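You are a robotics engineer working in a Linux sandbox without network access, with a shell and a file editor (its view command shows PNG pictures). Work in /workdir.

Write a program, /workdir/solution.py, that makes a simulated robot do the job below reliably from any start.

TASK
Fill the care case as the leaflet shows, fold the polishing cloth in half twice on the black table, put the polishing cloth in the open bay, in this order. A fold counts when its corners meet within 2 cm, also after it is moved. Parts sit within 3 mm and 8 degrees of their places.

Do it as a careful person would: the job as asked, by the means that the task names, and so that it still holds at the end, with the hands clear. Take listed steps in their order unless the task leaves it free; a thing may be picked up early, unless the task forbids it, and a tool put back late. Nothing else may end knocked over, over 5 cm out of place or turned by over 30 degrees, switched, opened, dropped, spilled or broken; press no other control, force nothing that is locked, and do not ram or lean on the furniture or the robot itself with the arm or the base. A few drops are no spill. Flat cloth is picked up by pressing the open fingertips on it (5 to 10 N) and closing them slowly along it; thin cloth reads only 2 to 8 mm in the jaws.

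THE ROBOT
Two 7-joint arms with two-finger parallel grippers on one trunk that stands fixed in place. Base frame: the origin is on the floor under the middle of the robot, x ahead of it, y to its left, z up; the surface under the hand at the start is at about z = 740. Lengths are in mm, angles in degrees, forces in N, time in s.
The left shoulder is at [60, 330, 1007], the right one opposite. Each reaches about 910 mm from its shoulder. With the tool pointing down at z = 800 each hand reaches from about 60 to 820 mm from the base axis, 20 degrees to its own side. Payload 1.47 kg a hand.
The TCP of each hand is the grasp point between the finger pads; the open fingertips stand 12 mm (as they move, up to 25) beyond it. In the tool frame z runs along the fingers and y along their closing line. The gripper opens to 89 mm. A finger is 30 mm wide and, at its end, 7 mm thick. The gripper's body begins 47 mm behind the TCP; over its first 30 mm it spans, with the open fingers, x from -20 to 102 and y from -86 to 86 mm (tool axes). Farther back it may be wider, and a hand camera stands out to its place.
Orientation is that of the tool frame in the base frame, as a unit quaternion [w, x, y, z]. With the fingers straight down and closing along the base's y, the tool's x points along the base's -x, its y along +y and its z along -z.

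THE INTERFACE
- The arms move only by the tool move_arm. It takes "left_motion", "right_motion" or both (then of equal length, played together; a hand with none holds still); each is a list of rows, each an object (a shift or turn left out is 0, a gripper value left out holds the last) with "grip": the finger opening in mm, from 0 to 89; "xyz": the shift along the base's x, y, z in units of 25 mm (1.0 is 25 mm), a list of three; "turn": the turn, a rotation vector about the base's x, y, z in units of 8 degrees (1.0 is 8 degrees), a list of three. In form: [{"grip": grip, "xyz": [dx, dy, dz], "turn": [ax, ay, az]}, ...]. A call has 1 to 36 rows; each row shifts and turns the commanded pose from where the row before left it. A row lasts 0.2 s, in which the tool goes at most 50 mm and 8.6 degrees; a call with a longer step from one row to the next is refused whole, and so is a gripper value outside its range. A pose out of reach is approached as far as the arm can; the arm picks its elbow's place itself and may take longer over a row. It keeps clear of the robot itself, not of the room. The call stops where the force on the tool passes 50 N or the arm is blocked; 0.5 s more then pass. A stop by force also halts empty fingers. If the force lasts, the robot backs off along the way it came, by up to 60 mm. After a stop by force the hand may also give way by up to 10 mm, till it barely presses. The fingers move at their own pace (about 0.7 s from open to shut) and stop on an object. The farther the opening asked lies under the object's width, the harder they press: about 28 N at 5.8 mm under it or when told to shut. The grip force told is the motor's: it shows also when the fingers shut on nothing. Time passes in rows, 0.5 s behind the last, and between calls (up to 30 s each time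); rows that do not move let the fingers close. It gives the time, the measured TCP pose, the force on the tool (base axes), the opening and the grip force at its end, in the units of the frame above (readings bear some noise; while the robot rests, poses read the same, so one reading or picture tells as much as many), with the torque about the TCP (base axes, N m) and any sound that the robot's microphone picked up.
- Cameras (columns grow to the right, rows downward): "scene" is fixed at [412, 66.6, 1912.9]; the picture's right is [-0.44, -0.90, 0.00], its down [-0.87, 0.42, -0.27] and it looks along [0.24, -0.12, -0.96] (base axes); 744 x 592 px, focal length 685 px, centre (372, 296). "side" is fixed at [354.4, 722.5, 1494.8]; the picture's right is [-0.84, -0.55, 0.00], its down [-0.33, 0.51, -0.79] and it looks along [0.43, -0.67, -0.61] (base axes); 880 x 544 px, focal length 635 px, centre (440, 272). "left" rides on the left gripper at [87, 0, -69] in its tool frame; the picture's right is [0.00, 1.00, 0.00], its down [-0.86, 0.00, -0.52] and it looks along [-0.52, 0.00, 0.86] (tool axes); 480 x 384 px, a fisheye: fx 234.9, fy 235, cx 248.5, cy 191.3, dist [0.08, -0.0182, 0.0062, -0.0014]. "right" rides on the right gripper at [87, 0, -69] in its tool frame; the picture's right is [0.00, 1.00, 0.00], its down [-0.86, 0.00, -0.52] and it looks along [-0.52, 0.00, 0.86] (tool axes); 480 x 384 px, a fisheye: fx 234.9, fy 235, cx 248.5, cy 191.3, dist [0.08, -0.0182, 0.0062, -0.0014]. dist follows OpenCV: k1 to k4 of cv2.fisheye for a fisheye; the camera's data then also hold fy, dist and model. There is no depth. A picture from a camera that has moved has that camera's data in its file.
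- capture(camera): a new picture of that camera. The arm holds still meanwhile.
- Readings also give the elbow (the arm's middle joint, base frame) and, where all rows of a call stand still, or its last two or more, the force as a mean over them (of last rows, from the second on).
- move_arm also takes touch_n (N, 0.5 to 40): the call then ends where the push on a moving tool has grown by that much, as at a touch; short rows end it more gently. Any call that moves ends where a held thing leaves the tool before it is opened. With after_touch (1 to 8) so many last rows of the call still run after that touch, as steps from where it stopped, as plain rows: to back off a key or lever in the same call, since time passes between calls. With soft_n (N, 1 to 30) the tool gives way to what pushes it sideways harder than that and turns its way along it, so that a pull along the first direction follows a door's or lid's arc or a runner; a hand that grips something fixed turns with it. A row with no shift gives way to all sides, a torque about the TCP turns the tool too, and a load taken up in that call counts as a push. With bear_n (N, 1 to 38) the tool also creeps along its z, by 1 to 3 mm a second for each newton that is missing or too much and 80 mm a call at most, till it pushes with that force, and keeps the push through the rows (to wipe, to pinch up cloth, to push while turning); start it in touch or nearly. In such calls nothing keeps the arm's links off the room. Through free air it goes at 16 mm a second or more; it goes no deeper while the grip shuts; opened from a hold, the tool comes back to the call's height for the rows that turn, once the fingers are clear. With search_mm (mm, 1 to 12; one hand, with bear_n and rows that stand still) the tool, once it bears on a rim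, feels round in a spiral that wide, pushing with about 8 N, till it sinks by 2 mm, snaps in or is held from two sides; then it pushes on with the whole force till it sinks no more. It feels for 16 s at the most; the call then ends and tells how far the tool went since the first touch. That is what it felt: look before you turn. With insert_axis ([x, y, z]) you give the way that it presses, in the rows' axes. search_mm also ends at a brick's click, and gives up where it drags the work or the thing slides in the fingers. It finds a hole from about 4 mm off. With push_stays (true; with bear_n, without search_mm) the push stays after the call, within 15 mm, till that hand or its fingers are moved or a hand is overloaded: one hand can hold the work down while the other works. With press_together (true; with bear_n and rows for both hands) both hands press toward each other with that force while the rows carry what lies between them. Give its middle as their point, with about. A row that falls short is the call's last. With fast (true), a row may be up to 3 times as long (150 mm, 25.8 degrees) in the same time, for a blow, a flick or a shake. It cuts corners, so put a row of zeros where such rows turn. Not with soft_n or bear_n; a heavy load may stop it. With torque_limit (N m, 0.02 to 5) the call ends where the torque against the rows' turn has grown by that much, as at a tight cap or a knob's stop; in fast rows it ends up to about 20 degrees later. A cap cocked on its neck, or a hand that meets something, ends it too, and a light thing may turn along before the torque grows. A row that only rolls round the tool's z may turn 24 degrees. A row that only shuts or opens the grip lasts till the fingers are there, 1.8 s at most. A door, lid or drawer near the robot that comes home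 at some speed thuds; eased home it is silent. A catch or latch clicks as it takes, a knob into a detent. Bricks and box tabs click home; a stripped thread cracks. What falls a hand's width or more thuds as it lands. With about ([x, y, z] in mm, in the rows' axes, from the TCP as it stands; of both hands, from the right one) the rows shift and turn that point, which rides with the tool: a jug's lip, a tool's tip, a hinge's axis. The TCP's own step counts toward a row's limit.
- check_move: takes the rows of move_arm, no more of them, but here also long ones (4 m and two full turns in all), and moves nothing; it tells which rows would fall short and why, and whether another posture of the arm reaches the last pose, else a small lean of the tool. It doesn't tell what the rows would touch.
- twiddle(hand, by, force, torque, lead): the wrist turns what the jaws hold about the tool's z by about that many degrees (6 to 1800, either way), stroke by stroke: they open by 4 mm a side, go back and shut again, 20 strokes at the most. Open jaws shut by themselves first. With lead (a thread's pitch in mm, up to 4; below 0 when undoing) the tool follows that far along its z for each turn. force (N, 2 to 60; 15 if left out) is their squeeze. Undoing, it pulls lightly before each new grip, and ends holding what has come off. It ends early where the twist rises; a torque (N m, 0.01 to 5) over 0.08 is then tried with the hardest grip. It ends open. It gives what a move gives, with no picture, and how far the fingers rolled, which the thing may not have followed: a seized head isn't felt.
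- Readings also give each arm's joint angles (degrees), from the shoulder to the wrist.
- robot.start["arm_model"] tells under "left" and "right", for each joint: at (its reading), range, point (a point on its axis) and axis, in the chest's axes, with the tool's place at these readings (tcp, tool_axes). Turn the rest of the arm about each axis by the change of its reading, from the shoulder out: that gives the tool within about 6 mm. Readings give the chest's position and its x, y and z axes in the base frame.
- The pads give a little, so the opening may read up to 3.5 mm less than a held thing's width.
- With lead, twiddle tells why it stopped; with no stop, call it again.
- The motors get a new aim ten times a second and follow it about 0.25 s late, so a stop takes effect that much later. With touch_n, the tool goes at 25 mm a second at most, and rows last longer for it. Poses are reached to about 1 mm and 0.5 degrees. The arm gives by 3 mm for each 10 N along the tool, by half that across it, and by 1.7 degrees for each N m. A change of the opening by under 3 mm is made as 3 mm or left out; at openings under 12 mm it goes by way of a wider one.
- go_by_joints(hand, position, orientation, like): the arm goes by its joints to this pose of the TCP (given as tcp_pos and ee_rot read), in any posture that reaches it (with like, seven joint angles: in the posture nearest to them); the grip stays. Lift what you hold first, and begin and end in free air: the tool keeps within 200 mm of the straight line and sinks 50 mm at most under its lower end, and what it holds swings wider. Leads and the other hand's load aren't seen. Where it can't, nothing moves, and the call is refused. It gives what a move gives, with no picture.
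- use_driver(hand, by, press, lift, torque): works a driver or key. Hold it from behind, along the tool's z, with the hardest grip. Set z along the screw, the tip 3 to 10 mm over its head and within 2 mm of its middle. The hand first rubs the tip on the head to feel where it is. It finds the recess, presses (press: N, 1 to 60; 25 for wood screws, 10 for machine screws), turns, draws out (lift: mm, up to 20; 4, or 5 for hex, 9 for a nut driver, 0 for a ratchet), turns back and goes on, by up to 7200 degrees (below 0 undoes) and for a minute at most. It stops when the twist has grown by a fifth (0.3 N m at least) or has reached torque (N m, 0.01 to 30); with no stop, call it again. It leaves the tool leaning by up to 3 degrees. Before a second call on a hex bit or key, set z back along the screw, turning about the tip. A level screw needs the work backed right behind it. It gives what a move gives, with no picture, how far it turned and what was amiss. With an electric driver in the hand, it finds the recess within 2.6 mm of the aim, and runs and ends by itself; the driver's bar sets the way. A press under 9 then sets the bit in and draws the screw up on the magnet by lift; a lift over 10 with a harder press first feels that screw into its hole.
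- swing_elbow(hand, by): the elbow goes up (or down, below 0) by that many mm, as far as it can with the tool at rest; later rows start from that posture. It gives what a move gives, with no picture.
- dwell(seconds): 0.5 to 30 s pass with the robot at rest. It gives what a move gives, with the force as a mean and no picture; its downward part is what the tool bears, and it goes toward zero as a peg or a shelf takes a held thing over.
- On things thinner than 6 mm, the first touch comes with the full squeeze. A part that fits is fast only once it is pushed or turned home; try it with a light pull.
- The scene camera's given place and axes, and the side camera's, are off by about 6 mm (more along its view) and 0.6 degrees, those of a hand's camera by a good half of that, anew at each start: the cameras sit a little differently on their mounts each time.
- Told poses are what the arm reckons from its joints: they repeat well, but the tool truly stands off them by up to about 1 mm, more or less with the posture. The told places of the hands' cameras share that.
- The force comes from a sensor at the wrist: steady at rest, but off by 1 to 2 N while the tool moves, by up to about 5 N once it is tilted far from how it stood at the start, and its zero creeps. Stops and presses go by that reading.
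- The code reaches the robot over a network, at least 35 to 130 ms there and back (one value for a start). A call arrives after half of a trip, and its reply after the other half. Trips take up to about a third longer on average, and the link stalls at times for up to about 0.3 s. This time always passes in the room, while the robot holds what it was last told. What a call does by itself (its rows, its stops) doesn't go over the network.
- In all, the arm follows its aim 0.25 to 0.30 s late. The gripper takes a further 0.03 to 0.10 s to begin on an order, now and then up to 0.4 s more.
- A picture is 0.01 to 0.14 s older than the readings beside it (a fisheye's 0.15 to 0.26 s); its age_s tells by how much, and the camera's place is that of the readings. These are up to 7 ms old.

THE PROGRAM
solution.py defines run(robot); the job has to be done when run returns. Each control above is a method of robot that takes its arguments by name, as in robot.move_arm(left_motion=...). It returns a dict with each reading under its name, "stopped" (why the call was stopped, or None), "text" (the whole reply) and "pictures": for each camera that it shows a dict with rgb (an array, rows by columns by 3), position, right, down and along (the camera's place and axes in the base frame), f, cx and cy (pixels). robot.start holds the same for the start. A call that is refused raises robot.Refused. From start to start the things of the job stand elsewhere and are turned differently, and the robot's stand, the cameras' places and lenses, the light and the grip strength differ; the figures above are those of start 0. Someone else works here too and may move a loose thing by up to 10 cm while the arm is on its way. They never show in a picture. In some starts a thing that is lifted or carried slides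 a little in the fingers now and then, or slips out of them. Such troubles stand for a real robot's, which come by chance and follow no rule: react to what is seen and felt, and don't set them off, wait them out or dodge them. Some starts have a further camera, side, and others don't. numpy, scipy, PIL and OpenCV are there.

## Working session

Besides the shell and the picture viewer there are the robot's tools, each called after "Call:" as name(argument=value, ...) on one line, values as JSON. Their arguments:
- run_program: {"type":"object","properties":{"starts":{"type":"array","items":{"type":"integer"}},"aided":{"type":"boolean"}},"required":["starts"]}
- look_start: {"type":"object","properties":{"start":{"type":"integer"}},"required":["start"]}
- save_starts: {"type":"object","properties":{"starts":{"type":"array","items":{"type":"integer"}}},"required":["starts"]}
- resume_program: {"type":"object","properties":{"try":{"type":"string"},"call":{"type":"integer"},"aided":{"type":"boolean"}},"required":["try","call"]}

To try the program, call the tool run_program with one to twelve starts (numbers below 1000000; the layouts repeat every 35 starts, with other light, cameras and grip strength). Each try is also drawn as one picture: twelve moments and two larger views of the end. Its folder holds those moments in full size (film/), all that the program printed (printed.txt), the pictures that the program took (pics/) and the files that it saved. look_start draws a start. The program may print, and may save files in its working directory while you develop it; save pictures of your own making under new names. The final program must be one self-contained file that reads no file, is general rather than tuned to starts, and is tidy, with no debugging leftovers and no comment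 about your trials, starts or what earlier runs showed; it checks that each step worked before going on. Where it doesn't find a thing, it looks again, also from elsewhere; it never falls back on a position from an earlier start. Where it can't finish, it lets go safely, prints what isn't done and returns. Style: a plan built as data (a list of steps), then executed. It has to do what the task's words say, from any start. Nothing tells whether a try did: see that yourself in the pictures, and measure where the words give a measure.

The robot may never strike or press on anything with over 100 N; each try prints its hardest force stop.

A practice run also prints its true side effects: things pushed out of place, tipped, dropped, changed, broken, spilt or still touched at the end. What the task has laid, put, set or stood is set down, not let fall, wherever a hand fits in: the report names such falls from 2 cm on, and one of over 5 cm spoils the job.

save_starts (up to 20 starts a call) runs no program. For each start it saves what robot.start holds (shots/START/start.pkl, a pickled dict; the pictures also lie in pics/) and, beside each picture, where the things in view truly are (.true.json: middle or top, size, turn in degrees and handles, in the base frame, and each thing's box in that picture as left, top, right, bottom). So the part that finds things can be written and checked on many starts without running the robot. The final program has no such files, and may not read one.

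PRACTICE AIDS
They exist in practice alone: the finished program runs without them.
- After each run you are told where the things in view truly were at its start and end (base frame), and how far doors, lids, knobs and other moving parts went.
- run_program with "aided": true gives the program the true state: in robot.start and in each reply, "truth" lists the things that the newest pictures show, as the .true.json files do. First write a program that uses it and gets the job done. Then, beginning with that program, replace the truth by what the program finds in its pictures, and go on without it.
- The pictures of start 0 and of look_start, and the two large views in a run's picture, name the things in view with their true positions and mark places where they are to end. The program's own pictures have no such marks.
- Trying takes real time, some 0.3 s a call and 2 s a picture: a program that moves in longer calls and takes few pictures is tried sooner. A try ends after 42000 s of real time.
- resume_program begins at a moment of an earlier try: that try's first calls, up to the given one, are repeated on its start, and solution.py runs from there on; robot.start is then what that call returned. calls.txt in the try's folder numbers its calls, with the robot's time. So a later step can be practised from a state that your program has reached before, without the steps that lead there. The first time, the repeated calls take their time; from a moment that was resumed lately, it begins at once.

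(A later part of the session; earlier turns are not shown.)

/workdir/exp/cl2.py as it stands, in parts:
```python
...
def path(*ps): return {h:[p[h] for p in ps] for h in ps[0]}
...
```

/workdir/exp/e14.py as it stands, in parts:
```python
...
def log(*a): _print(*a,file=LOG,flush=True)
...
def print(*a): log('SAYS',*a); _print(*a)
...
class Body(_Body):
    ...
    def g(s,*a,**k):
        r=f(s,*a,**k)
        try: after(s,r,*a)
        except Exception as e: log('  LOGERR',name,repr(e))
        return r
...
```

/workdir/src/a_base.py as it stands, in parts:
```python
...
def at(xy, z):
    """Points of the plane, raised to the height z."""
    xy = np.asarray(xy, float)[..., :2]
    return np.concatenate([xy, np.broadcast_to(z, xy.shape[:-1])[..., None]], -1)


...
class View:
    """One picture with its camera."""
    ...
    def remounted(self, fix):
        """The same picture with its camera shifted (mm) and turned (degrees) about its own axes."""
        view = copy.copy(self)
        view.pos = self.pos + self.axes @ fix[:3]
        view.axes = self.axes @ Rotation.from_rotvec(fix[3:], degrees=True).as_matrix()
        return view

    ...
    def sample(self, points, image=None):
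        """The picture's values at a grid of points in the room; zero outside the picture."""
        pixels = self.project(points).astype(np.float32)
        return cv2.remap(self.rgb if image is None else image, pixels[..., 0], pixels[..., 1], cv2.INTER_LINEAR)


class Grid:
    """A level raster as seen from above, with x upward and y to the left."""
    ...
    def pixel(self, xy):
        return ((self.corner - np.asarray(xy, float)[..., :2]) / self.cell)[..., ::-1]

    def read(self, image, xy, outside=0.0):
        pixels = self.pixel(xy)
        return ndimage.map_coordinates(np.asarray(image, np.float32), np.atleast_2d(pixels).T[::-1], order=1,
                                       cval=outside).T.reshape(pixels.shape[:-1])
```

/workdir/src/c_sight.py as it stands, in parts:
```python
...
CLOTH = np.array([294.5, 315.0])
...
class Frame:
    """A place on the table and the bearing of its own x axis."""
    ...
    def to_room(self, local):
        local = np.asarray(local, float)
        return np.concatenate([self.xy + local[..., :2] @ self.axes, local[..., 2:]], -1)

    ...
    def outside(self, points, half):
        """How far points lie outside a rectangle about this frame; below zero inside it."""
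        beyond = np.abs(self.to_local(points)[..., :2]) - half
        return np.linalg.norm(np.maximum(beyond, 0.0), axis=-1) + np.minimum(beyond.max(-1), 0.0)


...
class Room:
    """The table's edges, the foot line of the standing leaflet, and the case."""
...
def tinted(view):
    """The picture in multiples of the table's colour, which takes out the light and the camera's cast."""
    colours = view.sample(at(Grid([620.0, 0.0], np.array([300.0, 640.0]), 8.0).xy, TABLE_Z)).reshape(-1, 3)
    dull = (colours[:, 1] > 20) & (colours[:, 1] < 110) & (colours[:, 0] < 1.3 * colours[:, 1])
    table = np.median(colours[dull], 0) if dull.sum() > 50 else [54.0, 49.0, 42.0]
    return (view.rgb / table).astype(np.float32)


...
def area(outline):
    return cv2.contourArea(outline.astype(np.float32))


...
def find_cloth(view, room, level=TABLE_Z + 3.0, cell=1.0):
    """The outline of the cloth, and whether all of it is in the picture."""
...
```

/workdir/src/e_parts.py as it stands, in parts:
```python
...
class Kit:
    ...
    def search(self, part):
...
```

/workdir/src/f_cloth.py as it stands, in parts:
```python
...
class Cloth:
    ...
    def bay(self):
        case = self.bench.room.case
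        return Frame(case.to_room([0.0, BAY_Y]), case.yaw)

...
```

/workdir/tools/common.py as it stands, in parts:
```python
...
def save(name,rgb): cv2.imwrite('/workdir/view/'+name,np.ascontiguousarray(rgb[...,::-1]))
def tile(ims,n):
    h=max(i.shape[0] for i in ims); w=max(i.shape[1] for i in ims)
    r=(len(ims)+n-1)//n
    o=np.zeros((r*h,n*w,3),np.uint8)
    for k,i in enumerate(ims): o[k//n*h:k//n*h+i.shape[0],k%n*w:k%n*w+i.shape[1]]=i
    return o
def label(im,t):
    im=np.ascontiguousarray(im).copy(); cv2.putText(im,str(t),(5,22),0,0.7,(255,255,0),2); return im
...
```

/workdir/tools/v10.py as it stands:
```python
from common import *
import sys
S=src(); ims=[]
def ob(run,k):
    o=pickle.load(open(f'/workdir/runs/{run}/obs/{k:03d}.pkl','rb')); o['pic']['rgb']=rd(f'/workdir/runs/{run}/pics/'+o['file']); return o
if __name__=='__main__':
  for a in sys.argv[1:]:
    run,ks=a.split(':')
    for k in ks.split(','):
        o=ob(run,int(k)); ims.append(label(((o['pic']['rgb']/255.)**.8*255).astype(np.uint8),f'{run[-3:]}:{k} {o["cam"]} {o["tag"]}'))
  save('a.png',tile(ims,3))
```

View /workdir/view/a.png

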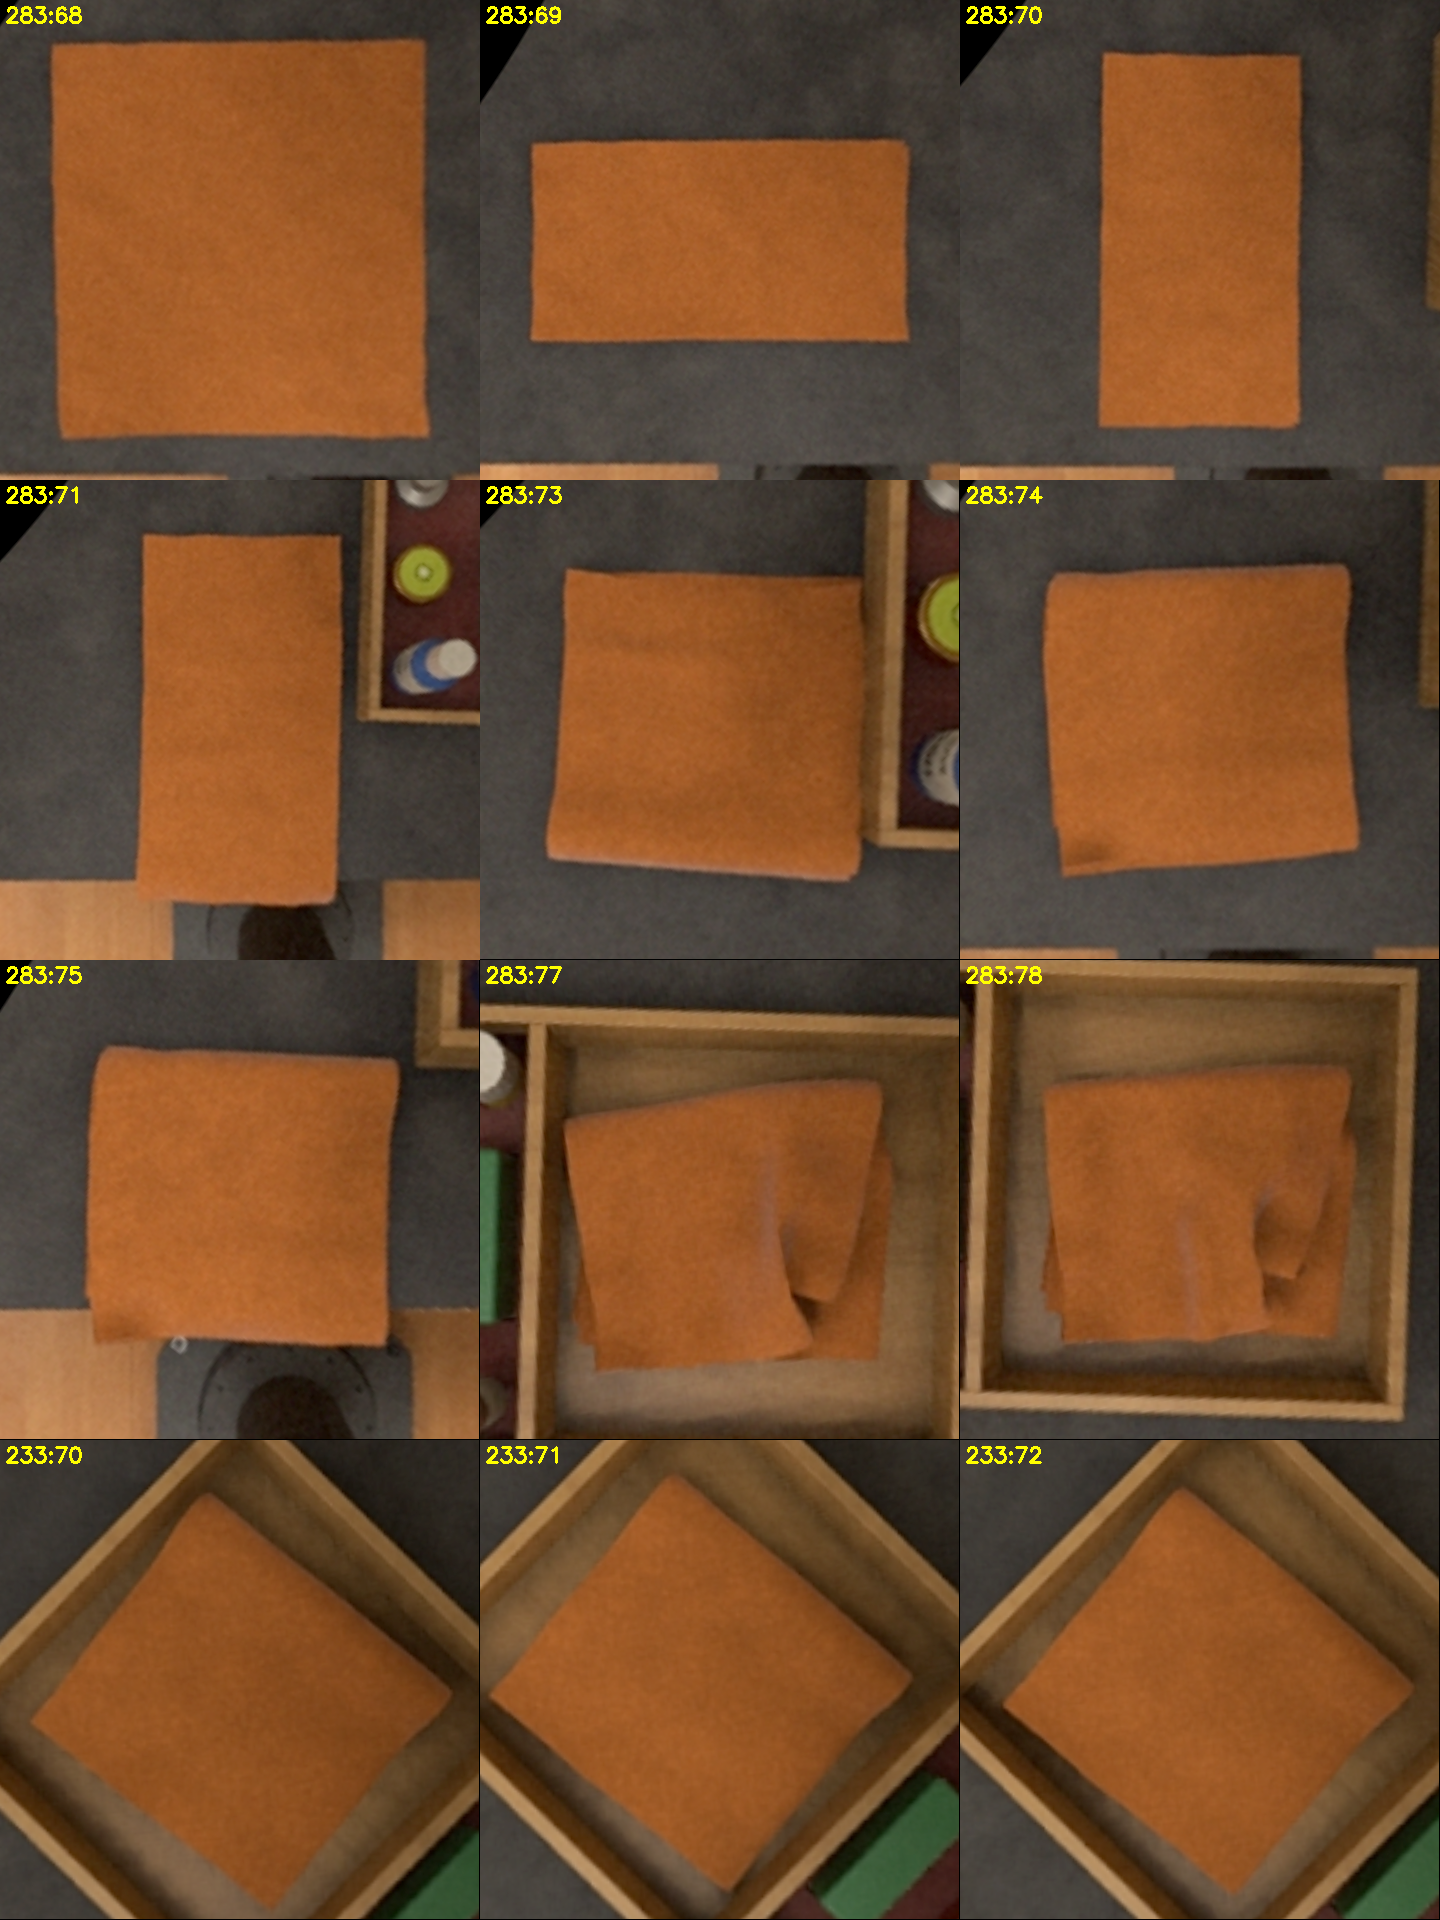

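```bash
cd /workdir; cat src/b_body.py; sed -n '/^def tinted/,/^def /p;/^def clothiness/,/^def /p' src/c_sight.py | head -40;  sed -n '/^def find_cloth/,/^class Corner/p' src/c_sight.py
```

```text
# ---------------------------------------------------------------- the robot

ROW_TIME = 0.2
MOST_ROWS = 36
WRIST_BACK, WRIST_OUT = 247.0, 76.0
ARM_FOLDED, ARM_SPAN = 220.0, 634.0
ROLL_RANGE = 150.0
CAMERA_AT = np.array([87.0, 0.0, -69.0])
USUAL_POSTURE = [10.0, -10.0, -10.0, 125.0, 0.0, 65.0, 0.0]


def hand_boxes(gap):
    """The gripper, its camera and the wrist as boxes in the tool frame: lower and upper corners."""
    tip, inner, link = tip_length(gap), gap / 2, 53.0 + 0.4 * gap
    jaw = [[(-15, inner, tip - 8), (15, inner + 7, tip)],
           [(-15, inner, tip - 42), (15, inner + 13, tip - 8)],
           [(-14, inner, -42), (14, (inner + 21 + link) / 2, tip - 42)],
           [(-14, inner, -75), (14, link, -42)]]
    mirrored = [[(a[0], -b[1], a[2]), (b[0], -a[1], b[2])] for a, b in jaw]
    return np.array(jaw + mirrored + [[(-24, -50, -70), (24, 50, -45)], [(-36, -50, -150), (36, 50, -70)],
                                      [(-56, -17, -125), (-32, 17, -78)], [(70, -16, -102), (111, 16, -62)],
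                                      [(36, -10, -135), (90, 10, -85)], [(-46, -46, -300), (46, 46, -150)]], float)


def hand_points(pose, gap):
    """Points all over the hand at this pose."""
    boxes = hand_boxes(gap)
    shares = np.array(list(itertools.product([0.0, 0.5, 1.0], repeat=3)))
    return pose.pos + (boxes[:, :1] + shares * (boxes[:, 1:] - boxes[:, :1])).reshape(-1, 3) @ pose.axes.T


def hand_clearance(pose, gap, points):
    """How near the hand at this pose comes to any of these points."""
    local = (points - pose.pos) @ pose.axes
    local = local[np.abs(local[:, :2]).max(1) < 150.0]
    boxes = hand_boxes(gap)[:, :, None]
    beyond = np.maximum(boxes[:, 0] - local, local - boxes[:, 1])
    return float((np.linalg.norm(np.maximum(beyond, 0.0), axis=-1) + np.minimum(beyond.max(-1), 0.0)).min(initial=40.0))


class Body:
    """Both arms and the cameras. It keeps track of the commanded poses, as rows are relative."""

    def __init__(self, robot):
        self.robot = robot
        self.now = robot.start
        chest = np.array(self.now["chest position"])
        self.shoulder = {h: chest + robot.start["arm_model"][h]["point"][0] for h in HANDS}
        self.mount = {h: np.zeros(6) for h in HANDS}
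        self.aim = {}
        for hand in HANDS:
            roll = SIDE[hand] * self.now[hand + "_joint angles"][6]
            self.aim[hand] = self.measured(hand, self.outward(hand, self.now[hand + "_tcp_pos"]) + roll)

    def measured(self, hand, yaw_near=None):
        w, x, y, z = self.now[hand + "_ee_rot"]
        yaw_near = self.aim[hand].yaw if yaw_near is None else yaw_near
        return Pose.of(self.now[hand + "_tcp_pos"], Rotation.from_quat([x, y, z, w]), yaw_near)

    def gap(self, hand):
        return self.now[hand + "_finger_gap"]

    @property
    def slipped(self):
        return "left the tool" in (self.now["stopped"] or "")

    def force(self, hand):
        return np.array(self.now[hand + "_force"])

    def outward(self, hand, xy):
        """The bearing from the shoulder to a place; the wrist rolls about equally far to both sides of it."""
        return bearing(np.asarray(xy)[:2] - self.shoulder[hand][:2])

    def stretch(self, hand, pose):
        """How far the wrist is from the shoulder at this pose."""
        finger = pose.axes[:, 2]
        span = pose.pos - WRIST_BACK * finger - self.shoulder[hand]
        along = span @ finger
        return float(np.hypot(along, norm(span - along * finger) - WRIST_OUT))

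    def spans(self, hand, pose, spare=0.0):
        return ARM_FOLDED + spare <= self.stretch(hand, pose) <= ARM_SPAN - spare

    def reaches(self, hand, pose):
        """Whether the arm gets there without a joint at its end and without its wrist bending over backward."""
        out = self.outward(hand, pose.pos)
        most_lean = max(12.0, (norm((pose.pos - self.shoulder[hand])[:2]) - 480.0) / 5.0)
        wrist = pose.pos - WRIST_BACK * pose.axes[:, 2]
        return (abs(pose.yaw - out) <= ROLL_RANGE and pose.lean @ heading(out) <= most_lean
                and SIDE[hand] * wrist[1] > -240.0 and self.spans(hand, pose))

    def _least_lean(self, hand, pose_at):
        poses = (pose_at(lean) for lean in sorted(range(-30, 50), key=abs))
        return next((pose for pose in poses if self.spans(hand, pose, 4.0)), None) or pose_at(40.0)

    def reaching(self, hand, tip, yaw, gap=0.0, lean=(0.0, 0.0)):
        """The pose that brings the fingertips to a place, leaning outward or inward no more than it must."""
        out = heading(self.outward(hand, tip))
        return self._least_lean(hand, lambda more: Pose.by_tip(tip, yaw, lean + more * out, gap))

    def lifted(self, hand, pose, by):
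        """The pose with its fingertips higher, leaning further only where the arm is too short for that."""
        if self.spans(hand, pose.raised(by)):
            return pose.raised(by)
        return self.reaching(hand, pose.tip() + [0.0, 0.0, by], pose.yaw, lean=pose.lean)

    def apart(self, poses, gap=40.0):
        """Whether both hands and forearms have room at these poses."""
        wrists = {h: (p.pos - WRIST_BACK * p.axes[:, 2])[:2] for h, p in poses.items()}
        for hand in HANDS:
            forearm = np.linspace(self.shoulder[hand][:2], wrists[hand] - WRIST_OUT * heading(
                self.outward(hand, wrists[hand])), 30)
            if np.linalg.norm(forearm - wrists[OTHER[hand]], axis=1).min() < 172.0:
                return False
        return hand_clearance(poses["left"], gap, hand_points(poses["right"], gap)) > 8.0

    def could(self, paths):
        """Whether the robot itself reckons that the arms get through these poses from where they stand."""
        reply = self.robot.check_move(**{h + "_motion": [self._row(a, b, None) for a, b in zip([self.aim[h]] + p, p)]
                                         for h, p in paths.items()})
        return "fall short" not in reply["text"]

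    def look(self, camera):
        view = View(self.robot.capture(camera=camera)["pictures"][camera])
        return view.remounted(self.mount[camera]) if camera in HANDS else view

    def send(self, rows, **options):
        self.now = self.robot.move_arm(**{hand + "_motion": r for hand, r in rows.items()}, **options)
        return self.now["stopped"]

    def set_grip(self, hands, openings, **options):
        """Work the fingers through a list of openings, one to a row, while the arms stand."""
        hands = [hands] if isinstance(hands, str) else hands
        return self.send({h: [{"grip": float(g)} for g in np.atleast_1d(openings)] for h in hands}, **options)

    def _spaced(self, paths, speed):
        """Cut paths of equally many poses into rows, with a soft start and a soft end."""
        turn_rate = max(speed, 240.0) / 240.0 * 7.8
        legs = [max(max(norm(b.pos - a.pos) / (speed * ROW_TIME), 1e-3,
                        np.hypot(b.yaw - a.yaw, norm(b.lean - a.lean)) / turn_rate)
                    for a, b in pairs) for pairs in zip(*(itertools.pairwise(p) for p in paths.values()))]
        marks = np.concatenate([[0.0], np.cumsum(legs)])
        soft_in, soft_out = ([0.5], [0.5, 0.15]) if speed > 80.0 else ([], [])
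        steps = soft_in + [1.0] * max(int(np.ceil(marks[-1] - sum(soft_in + soft_out))), int(speed <= 80.0)) + soft_out
        places = np.interp(np.cumsum(steps) / sum(steps) * marks[-1], marks, np.arange(len(marks)))
        whole = np.minimum(places.astype(int), len(legs) - 1)
        return {hand: [path[0]] + [path[i].toward(path[i + 1], place - i) for i, place in zip(whole, places)]
                for hand, path in paths.items()}

    def move(self, paths, speed=240.0, grip=None, rest=0, **options):
        """Take one or both hands through their poses. Returns whether a touch ended the move."""
        paths = {h: [self.aim[h]] + (p if isinstance(p, list) else [p]) for h, p in paths.items()}
        poses = {h: p[1:] + [p[-1]] * rest for h, p in self._spaced(paths, speed).items()}
        count = len(next(iter(poses.values())))
        return any(self._play({h: p[first:first + MOST_ROWS] for h, p in poses.items()}, [grip] * MOST_ROWS,
                              **options, **({"fast": True} if speed > 240.0 else {}))
                   for first in range(0, count, MOST_ROWS))

    def press(self, poses, grips, force):
        """Play one pose and one opening to a row while the fingertips bear on what is under them."""
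        self._play({h: [self.aim[h]] * 4 + [q.shifted(self.aim[h].pos - p[0].pos) for q in p] for h, p in poses.items()},
                   [grips[0]] * 4 + list(grips), bear_n=force)

    def work(self, poses, grips):
        """Play one pose and one opening to a row."""
        self._play(poses, list(grips))

    def _play(self, poses, grips, **options):
        stopped = self.send({h: [self._row(a, b, g) for a, b, g in zip([self.aim[h]] + p, p, grips)]
                             for h, p in poses.items()}, **options)
        touched = "as was asked" in (stopped or "")
        short = "out of reach" in self.now["text"] and max(self._off(h, p[-1]) for h, p in poses.items()) > 6.0
        for hand, path in poses.items():
            begin, end = self.aim[hand], path[-1]
            actual = self.measured(hand, min(path, key=lambda pose: self._off(hand, pose)).yaw)
            if touched:
                line = end.pos - begin.pos
                self.aim[hand] = begin.toward(end, (actual.pos - begin.pos) @ line / max(line @ line, 1e-6))
            elif stopped or short:
                self.aim[hand] = actual
            elif "bear_n" in options:
                finger = end.axes[:, 2]
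                self.aim[hand] = end.shifted(((actual.pos - end.pos) @ finger + 0.3 * options["bear_n"]) * finger)
            else:
                free = norm(self.force(hand)) < 3.0
                self.aim[hand] = actual if free and self._off(hand, end) > 3.5 else end
        if short or (stopped and not touched):
            raise Trouble(stopped or "an arm fell short of its aim")
        return touched

    def _off(self, hand, pose):
        actual = self.measured(hand)
        return max(norm(actual.pos - pose.pos), 2.0 * np.degrees((actual.rot * pose.rot.inv()).magnitude()))

    @staticmethod
    def _row(a, b, grip):
        row = {"xyz": ((b.pos - a.pos) / 25.0).tolist(),
               "turn": ((b.rot * a.rot.inv()).as_rotvec(degrees=True) / 8.0).tolist()}
        return row if grip is None else {**row, "grip": float(grip)}

    def trim(self, hand, pose, within=0.6):
        """Take out what is left between the measured pose and the wanted one."""
        for _ in range(2):
            if self._off(hand, pose) < within:
                break
            self.send({hand: [self._row(self.measured(hand), pose, None), {}]})
        self.aim[hand] = pose

    def rise(self, hands, height):
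        """Lift the fingertips straight up to a height, where they are below it."""
        lifts = {h: height - self.aim[h].tip()[2] for h in hands}
        if max(lifts.values()) > 1.0:
            self.move({h: self.lifted(h, self.aim[h], max(by, 0.0)) for h, by in lifts.items()})

    def park(self, hands=HANDS):
        """Take the hands out to the sides, where they hide nothing, with the arms in their usual posture."""
        rests = {h: Pose(np.array([330.0, SIDE[h] * 570.0, 980.0]), SIDE[h] * 30.0) for h in hands}
        away = {h: p for h, p in rests.items() if self._off(h, p) > 5.0}
        if away:
            self.rise(away, 900.0)
            self.move(away)
        for hand in filter(self.is_wound, hands):
            self.unwind(hand, rests[hand])

    def is_wound(self, hand):
        """Whether the arm has drifted far from its usual posture."""
        joints = self.now[hand + "_joint angles"]
        return joints[5] < 10.0 or abs(joints[2]) > 40.0 or abs(joints[4]) > 25.0

    def unwind(self, hand, pose):
        """Go to a pose by the joints, into the usual posture."""
        x, y, z, w = pose.rot.as_quat()
        try:
            self.now = self.robot.go_by_joints(hand=hand, position=pose.pos.tolist(), orientation=[w, x, y, z],
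                                               like=USUAL_POSTURE)
        except self.robot.Refused:
            return
        self.aim[hand] = self.measured(hand, pose.yaw)

    def viewpoint(self, hand, target, distance, yaw=None):
        """A pose from which the hand's camera has the target midway between the fingertips and the picture's top."""
        out = self.outward(hand, target)
        sight = np.array([-np.sin(np.radians(15.0)), 0.0, np.cos(np.radians(15.0))])
        yaw, plumb = (out, 15.0) if yaw is None else (yaw, 0.0)

        def pose_at(lean):
            pose = Pose(np.asarray(target, float), yaw, (plumb + lean) * heading(out))
            return pose.shifted(-pose.axes @ (distance * sight + CAMERA_AT))

        return self._least_lean(hand, pose_at)

    def look_from(self, hand, pose):
        self.rise([hand], min(pose.tip()[2], 880.0))
        self.move({hand: pose}, grip=OPEN, rest=int(self._off(hand, pose) > 5.0))
        return self.look(hand)
def tinted(view):
    """The picture in multiples of the table's colour, which takes out the light and the camera's cast."""
    colours = view.sample(at(Grid([620.0, 0.0], np.array([300.0, 640.0]), 8.0).xy, TABLE_Z)).reshape(-1, 3)
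    dull = (colours[:, 1] > 20) & (colours[:, 1] < 110) & (colours[:, 0] < 1.3 * colours[:, 1])
    table = np.median(colours[dull], 0) if dull.sum() > 50 else [54.0, 49.0, 42.0]
    return (view.rgb / table).astype(np.float32)


def colour_masks(colours):
def find_cloth(view, room, level=TABLE_Z + 3.0, cell=1.0):
    """The outline of the cloth, and whether all of it is in the picture."""
    grid = room.grid(cell)
    colours = view.sample(at(grid.xy, level), tinted(view))
    redness = colours[..., 0] - colours[..., 2]
    masks = colour_masks(colours)
    ahead, over_floor = grid.xy[:, 0, 0] - room.near, room.inside(grid.xy) < 4.0
    on_table = masks["cloth"] | masks["sheen"] & room.free(grid.xy, 14.0)
    overhang = masks["surely cloth"] & on_table[(ahead > 6.0) & (ahead < 12.0)].all(0)
    patches = outlines(np.where(over_floor, overhang, on_table), grid, close=3.0, trim=2.0)
    if not patches or area(patches[0]) < 4000.0:
        return None, False
    surely = np.zeros(grid.shape, np.uint8)
    cv2.fillPoly(surely, [np.round(grid.pixel(patches[0])).astype(np.int32)], 1)
    reach = disc(3.0 / cell + 1)
    fringe = (cv2.dilate(surely, reach) > 0) & (redness > np.maximum(0.5 * cv2.dilate(redness, reach), 0.4))
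    outline = outlines(np.where(over_floor, surely, fringe | (cv2.erode(surely, reach) > 0)), grid, close=2.0)[0]
    return outline, bool(view.shows(at(outline, level)).all())


@dataclass(frozen=True)
class Corner:
```

```bash
cd /workdir/tools; cat > t_drag.py <<'E'
import re,glob,os,ast,numpy as np
for d in sorted(glob.glob('/workdir/runs/0[23]*_start*')):
    run=os.path.basename(d)
    if int(run[:3]) not in (26,28,30) or not os.path.exists(d+'/log.txt'): continue
    L=open(d+'/log.txt').read().split('\n'); o=None; out=[]
    for i,l in enumerate(L):
        if l.startswith('OVERHANGS'): o=np.array(ast.literal_eval(l[10:l.index(' near')])); near=float(l.split('near')[1])
        if l.startswith('CLAMP'):
            c=l; gaps=re.findall(r'\], ([\d.]+)\)',l); lean=re.search(r'\(\d, (\d+)\)',l)[1]
            y=np.mean([float(v) for v in re.findall(r'\(\[(-?\d+),',l)])
            out.append(f'lean{lean} g{gaps} oh{-o[[0,3],0]}')
        if l.startswith('FAR'):
            f=np.array(ast.literal_eval(l[4:l.index(']]')+2]))
            length=(o[1:3,0]-o[[0,3],0]).mean(); h=length/2-14
            drag=np.clip(o[1:3,0].mean()+near-600+.5*y,6,h-44)
            out.append(f'drag {drag:.0f} extra {np.round(o[1:3,0]+near-drag-f[:,0])} dy {f[:,1].mean()-y:.0f} |')
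    print(run,*out)
E
python t_drag.py
```

```text
026_start205 lean32 g['2.7', '3.1'] oh[20 18] drag 39 extra [11. 11.] dy 1 | lean32 g['4.3'] oh[20 24]
026_start206 lean32 g['2.9', '2.9'] oh[18 22] drag 71 extra [10.  9.] dy -6 | lean32 g['4.3'] oh[20 22]
026_start207 lean32 g['2.5', '2.9'] oh[17 19] drag 72 extra [ 6. 12.] dy -22 | lean32 g['5.1'] oh[17 21]
026_start208 lean32 g['2.4', '2.9'] oh[18 24] drag 20 extra [9. 2.] dy -12 | lean32 g['4.8'] oh[18 20]
026_start209 lean32 g['3.0', '3.0'] oh[19 21] drag 90 extra [ 9. 11.] dy -7 | lean32 g['4.4'] oh[20 21]
026_start210
026_start211 lean32 g['2.7', '2.7'] oh[20 21] drag 72 extra [ 6. 15.] dy -10 | lean32 g['4.4'] oh[19 20]
026_start212 lean32 g['2.6', '2.6'] oh[19 20] drag 90 extra [9. 9.] dy -7 | lean32 g['5.3'] oh[18 22]
026_start213 lean32 g['2.4'] oh[21 26] drag 6 extra [ 8. 14.] dy 27 | lean32 g['8.4'] oh[17 22]
026_start214 lean32 g['2.8', '2.8'] oh[18 20] drag 6 extra [10. 10.] dy -5 | lean32 g['4.4'] oh[19 20]
026_start215 lean32 g['2.9', '2.9'] oh[18 19] drag 6 extra [ 4. 11.] dy -0 | lean32 g['5.2'] oh[19 20]
026_start216 lean32 g['2.8', '2.8'] oh[19 21] drag 20 extra [10.  9.] dy -4 | lean32 g['4.3'] oh[21 22]
028_start217 lean32 g['2.9', '3.2'] oh[20 14] drag 69 extra [ 9. 11.] dy 1 | lean32 g['4.8'] oh[20 27]
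028_start218 lean32 g['2.9', '2.9'] oh[21 24] drag 76 extra [ 9. 13.] dy -5 | lean32 g['4.4'] oh[21 25]
028_start219
028_start220 lean32 g['2.8', '2.8'] oh[23 17] drag 100 extra [ 6. 10.] dy 3 | lean32 g['7.1'] oh[20 21]
028_start221 lean32 g['2.3', '2.7'] oh[14 21] drag 6 extra [10.  8.] dy 1 | lean32 g['4.6'] oh[18 18]
028_start222
028_start223 lean32 g['2.9', '2.9'] oh[19 19] drag 21 extra [10.  9.] dy -2 | lean32 g['4.8'] oh[21 24]
028_start224 lean32 g['2.9', '2.9'] oh[17 19] drag 22 extra [ 9. 13.] dy -8 | lean32 g['4.5'] oh[18 21]
028_start225 lean32 g['2.6', '2.6'] oh[21 20] drag 90 extra [ 9. 11.] dy 1 | lean32 g['4.3'] oh[21 20]
028_start226 lean32 g['2.9', '2.9'] oh[18 20] drag 21 extra [ 8. 10.] dy -11 | lean32 g['4.7'] oh[19 23]
028_start227 lean32 g['2.3', '2.7'] oh[21 27] drag 84 extra [ 5. 10.] dy -4 | lean32 g['4.2'] oh[21 22]
028_start248 lean14 g['6.4', '3.5'] oh[22 26] drag 7 extra [19. 29.] dy -10 | lean32 g['3.2'] oh[20 17]
030_start228 lean32 g['2.4', '2.8'] oh[21 28] drag 42 extra [-2. 13.] dy -17 | lean32 g['4.4'] oh[20 20]
030_start229 lean32 g['2.8', '2.8'] oh[17 19] drag 73 extra [10. 13.] dy -9 | lean32 g['4.4'] oh[20 22]
030_start230 lean32 g['2.9', '2.9'] oh[19 19] drag 6 extra [11. 13.] dy -3 | lean32 g['4.3'] oh[18 19]
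030_start231 lean32 g['2.9', '2.9'] oh[19 21] drag 18 extra [ 7. 10.] dy -4 | lean32 g['4.4'] oh[20 23]
030_start232 lean32 g['2.8', '2.8'] oh[19 21] drag 6 extra [10.  8.] dy -2 | lean32 g['4.4'] oh[20 21]
030_start233 lean32 g['2.9', '2.9'] oh[20 22] drag 72 extra [ 7. 12.] dy -10 | lean32 g['4.3'] oh[19 21]
030_start234 lean32 g['3.5', '2.7'] oh[22 20] drag 6 extra [4. 6.] dy 4 | lean32 g['4.7'] oh[18 19]
030_start235
030_start236 lean32 g['2.8', '2.8'] oh[17 20] drag 72 extra [11. 15.] dy -8 | lean32 g['4.5'] oh[21 20]
030_start237
030_start238 lean32 g['3.1', '2.8'] oh[20 24] drag 42 extra [ 9. 20.] dy -19 | lean32 g['4.7'] oh[20 21]
030_start283 lean23 g['2.8', '3.6'] oh[20 19] drag 8 extra [14. 27.] dy -15 | lean32 g['2.8'] oh[18 18]
```

```bash
cd /workdir; sed -n '/^def colour_masks/,/^def find_room/p' src/c_sight.py; sed -n '/^class Room/,/^def /p' src/c_sight.py | head -70; cd tools; cat > t_bay.py <<'E'
from v10 import *
import re,glob
ims=[]
for d in sorted(glob.glob('/workdir/runs/0[23]*_start*')):
    run=os.path.basename(d)
    if int(run[:3]) not in (26,28,30) or not os.path.exists(d+'/log.txt'): continue
    T=open(d+'/log.txt').read()
    if 'DID put the cloth' not in T: continue
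    m=re.search(r'SEEN \d .* pic (\d+)',T[T.index('DID put the cloth'):])
    if not m: continue
    k=int(m[1]); o=ob(run,k); v=S.View(o['pic']).remounted(o['mount']); r=o['room']
    room=S.Room(r['near'],-715,775,None,S.Frame(*r['case'])); bay=S.Frame(room.case.to_room([0,S.BAY_Y]),room.case.yaw)
    out,_=S.find_cloth(v,room,754.4); g=S.Grid(bay.xy,150.,1.)
    im=v.sample(S.at(g.xy,754.4)); im=((im/255.)**.8*255).astype(np.uint8)
    cv2.polylines(im,[np.round(g.pixel(out)).astype(np.int32)],True,(0,255,255))
    col=v.sample(S.at(g.xy,754.4),S.tinted(v)); c=col[130:170,130:170].reshape(-1,3)
    print(run,k,'cover',round(S.area(out)/S.CLOTH.prod(),2),'out',round(bay.outside(out,S.BAY_HALF).max()),'cloth r/g g/b',np.median(c[:,0]/c[:,1]).round(2),np.median(c[:,1]/c[:,2]).round(2), 'x',T.count("DID draw the cloth"))
    ims.append(label(im,run[-3:]))
save('a.png',tile(ims,6))
E
python t_bay.py
```

```text
def colour_masks(colours):
    red, green, blue = np.moveaxis(cv2.GaussianBlur(colours, (0, 0), 0.8) + 0.02, -1, 0)
    ruddy, warm = red / green, green / blue
    return {"table": (green > 0.45) & (green < 1.6) & (ruddy < 1.15) & (warm < 1.2),
            "paper": (green > 1.7) & (ruddy < 1.18) & (warm < 1.3),
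            "wood": (green > 0.8) & (ruddy > 1.18) & (ruddy < 1.56) & (warm > 1.3),
            "insert": (red > 0.6) & (ruddy > 1.5) & (warm < 1.35),
            "cloth": (red > 1.0) & (ruddy > 1.56) & (warm > 1.45),
            "sheen": (red > 1.5) & (ruddy > 1.3) & (warm < 1.5),
            "surely cloth": (red > 1.0) & (ruddy > 1.6) & (warm > 1.7)}


def disc(radius):
    return cv2.getStructuringElement(cv2.MORPH_ELLIPSE, (2 * int(radius) + 1,) * 2)


def outlines(mask, grid, close=0.0, trim=0.0):
    """The outer outlines of a mask's patches in the room, counterclockwise and largest first."""
    mask = cv2.morphologyEx(mask.astype(np.uint8), cv2.MORPH_CLOSE, disc(close / grid.cell))
    mask = cv2.morphologyEx(mask, cv2.MORPH_OPEN, disc(trim / grid.cell))
    found = cv2.findContours(mask, cv2.RETR_EXTERNAL, cv2.CHAIN_APPROX_NONE)[0]
    return [grid.place(c[:, 0]) for c in sorted(found, key=cv2.contourArea, reverse=True)]


def area(outline):
    return cv2.contourArea(outline.astype(np.float32))


def box_around(outline):
    """The smallest rectangle around an outline, as a frame and its half sizes."""
    centre, size, yaw = cv2.minAreaRect(outline.astype(np.float32))
    return Frame(np.array(centre), yaw), np.array(size) / 2


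def find_room(view):
class Room:
    """The table's edges, the foot line of the standing leaflet, and the case."""
    near: float
    right: float
    left: float
    leaflet: Frame = None
    case: Frame = None

    def grid(self, cell):
        return Grid([self.near + 300.0, (self.left + self.right) / 2], np.array([340.0, 660.0]), cell)

    def inside(self, xy):
        """How far points are from the nearest of the table's near and side edges."""
        return np.minimum(xy[..., 0] - self.near, np.minimum(xy[..., 1] - self.right, self.left - xy[..., 1]))

    def off_leaflet(self, points):
        """How far points are from the leaflet, whose face leans back from its foot."""
        if self.leaflet is None:
            return np.full(points.shape[:-1], 999.0)
        deep, side, z = np.moveaxis(self.leaflet.to_local(points), -1, 0)
        front = (z - TABLE_Z) * LEAFLET_DEPTH / 2 / LEAFLET_HEIGHT - deep
        return np.max([front, np.abs(side) - LEAFLET_HALF, z - TABLE_Z - LEAFLET_HEIGHT], 0)

    def free(self, xy, margin=0.0):
        """Where the bare table top is."""
        return ((self.inside(xy) > margin) & (self.case.outside(xy, CASE_HALF) > margin)
                & (self.off_leaflet(at(xy, TABLE_Z)) > margin))

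    def support(self, xy, part):
        """The height of what a part at this place rests on."""
        local = self.case.to_local(xy)
        if self.case.outside(xy, CASE_HALF) > 0.0:
            return TABLE_Z
        return FLOOR_Z if local[1] < DIVIDER_Y or norm(local - part.pocket) < 4.0 else INSERT_Z


def tinted(view):
026_start205 74 cover 0.27 out -10 cloth r/g g/b 1.91 2.84 x 0
026_start206 69 cover 0.3 out 12 cloth r/g g/b 1.86 2.56 x 1
026_start207 55 cover 0.26 out 44 cloth r/g g/b 1.64 2.0 x 0
026_start208 62 cover 0.3 out 13 cloth r/g g/b 1.86 2.46 x 1
026_start209 55 cover 0.27 out 11 cloth r/g g/b 1.88 2.22 x 1
026_start211 56 cover 0.29 out 11 cloth r/g g/b 1.89 2.71 x 1
026_start212 61 cover 0.27 out -8 cloth r/g g/b 1.89 2.54 x 0
026_start213 62 cover 0.3 out 12 cloth r/g g/b 1.88 2.42 x 1
026_start214 59 cover 0.27 out -9 cloth r/g g/b 1.93 2.67 x 0
026_start215 67 cover 0.29 out 12 cloth r/g g/b 1.87 2.62 x 1
026_start216 50 cover 0.27 out 2 cloth r/g g/b 1.85 2.56 x 0
028_start217 84 cover 0.28 out 8 cloth r/g g/b 1.94 2.65 x 1
028_start218 64 cover 0.26 out 4 cloth r/g g/b 1.88 2.54 x 1
028_start220 71 cover 0.29 out -2 cloth r/g g/b 1.91 2.83 x 0
028_start221 58 cover 0.27 out -1 cloth r/g g/b 1.91 2.96 x 0
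028_start223 58 cover 0.26 out -7 cloth r/g g/b 1.88 2.57 x 0
028_start224 50 cover 0.27 out 12 cloth r/g g/b 1.92 2.99 x 1
028_start225 62 cover 0.27 out -7 cloth r/g g/b 1.92 3.13 x 0
028_start226 54 cover 0.31 out 12 cloth r/g g/b 1.87 2.59 x 1
028_start227 62 cover 0.3 out 14 cloth r/g g/b 1.87 2.38 x 1
028_start248 89 cover 0.27 out 12 cloth r/g g/b 1.83 2.44 x 1
030_start228 74 cover 0.28 out -5 cloth r/g g/b 1.86 2.8 x 0
030_start229 80 cover 0.27 out -2 cloth r/g g/b 1.93 3.05 x 0
030_start230 56 cover 0.31 out 13 cloth r/g g/b 1.89 2.62 x 1
030_start231 57 cover 0.22 out -7 cloth r/g g/b 1.86 2.42 x 0
030_start232 56 cover 0.27 out 11 cloth r/g g/b 1.89 2.8 x 1
030_start233 70 cover 0.31 out 12 cloth r/g g/b 1.93 2.72 x 2
030_start234 60 cover 0.28 out 2 cloth r/g g/b 1.89 2.9 x 0
030_start236 55 cover 0.27 out 3 cloth r/g g/b 1.9 2.63 x 0
030_start238 56 cover 0.28 out -1 cloth r/g g/b 1.88 2.84 x 0
030_start283 77 cover 0.26 out 12 cloth r/g g/b 1.83 2.15 x 1
```

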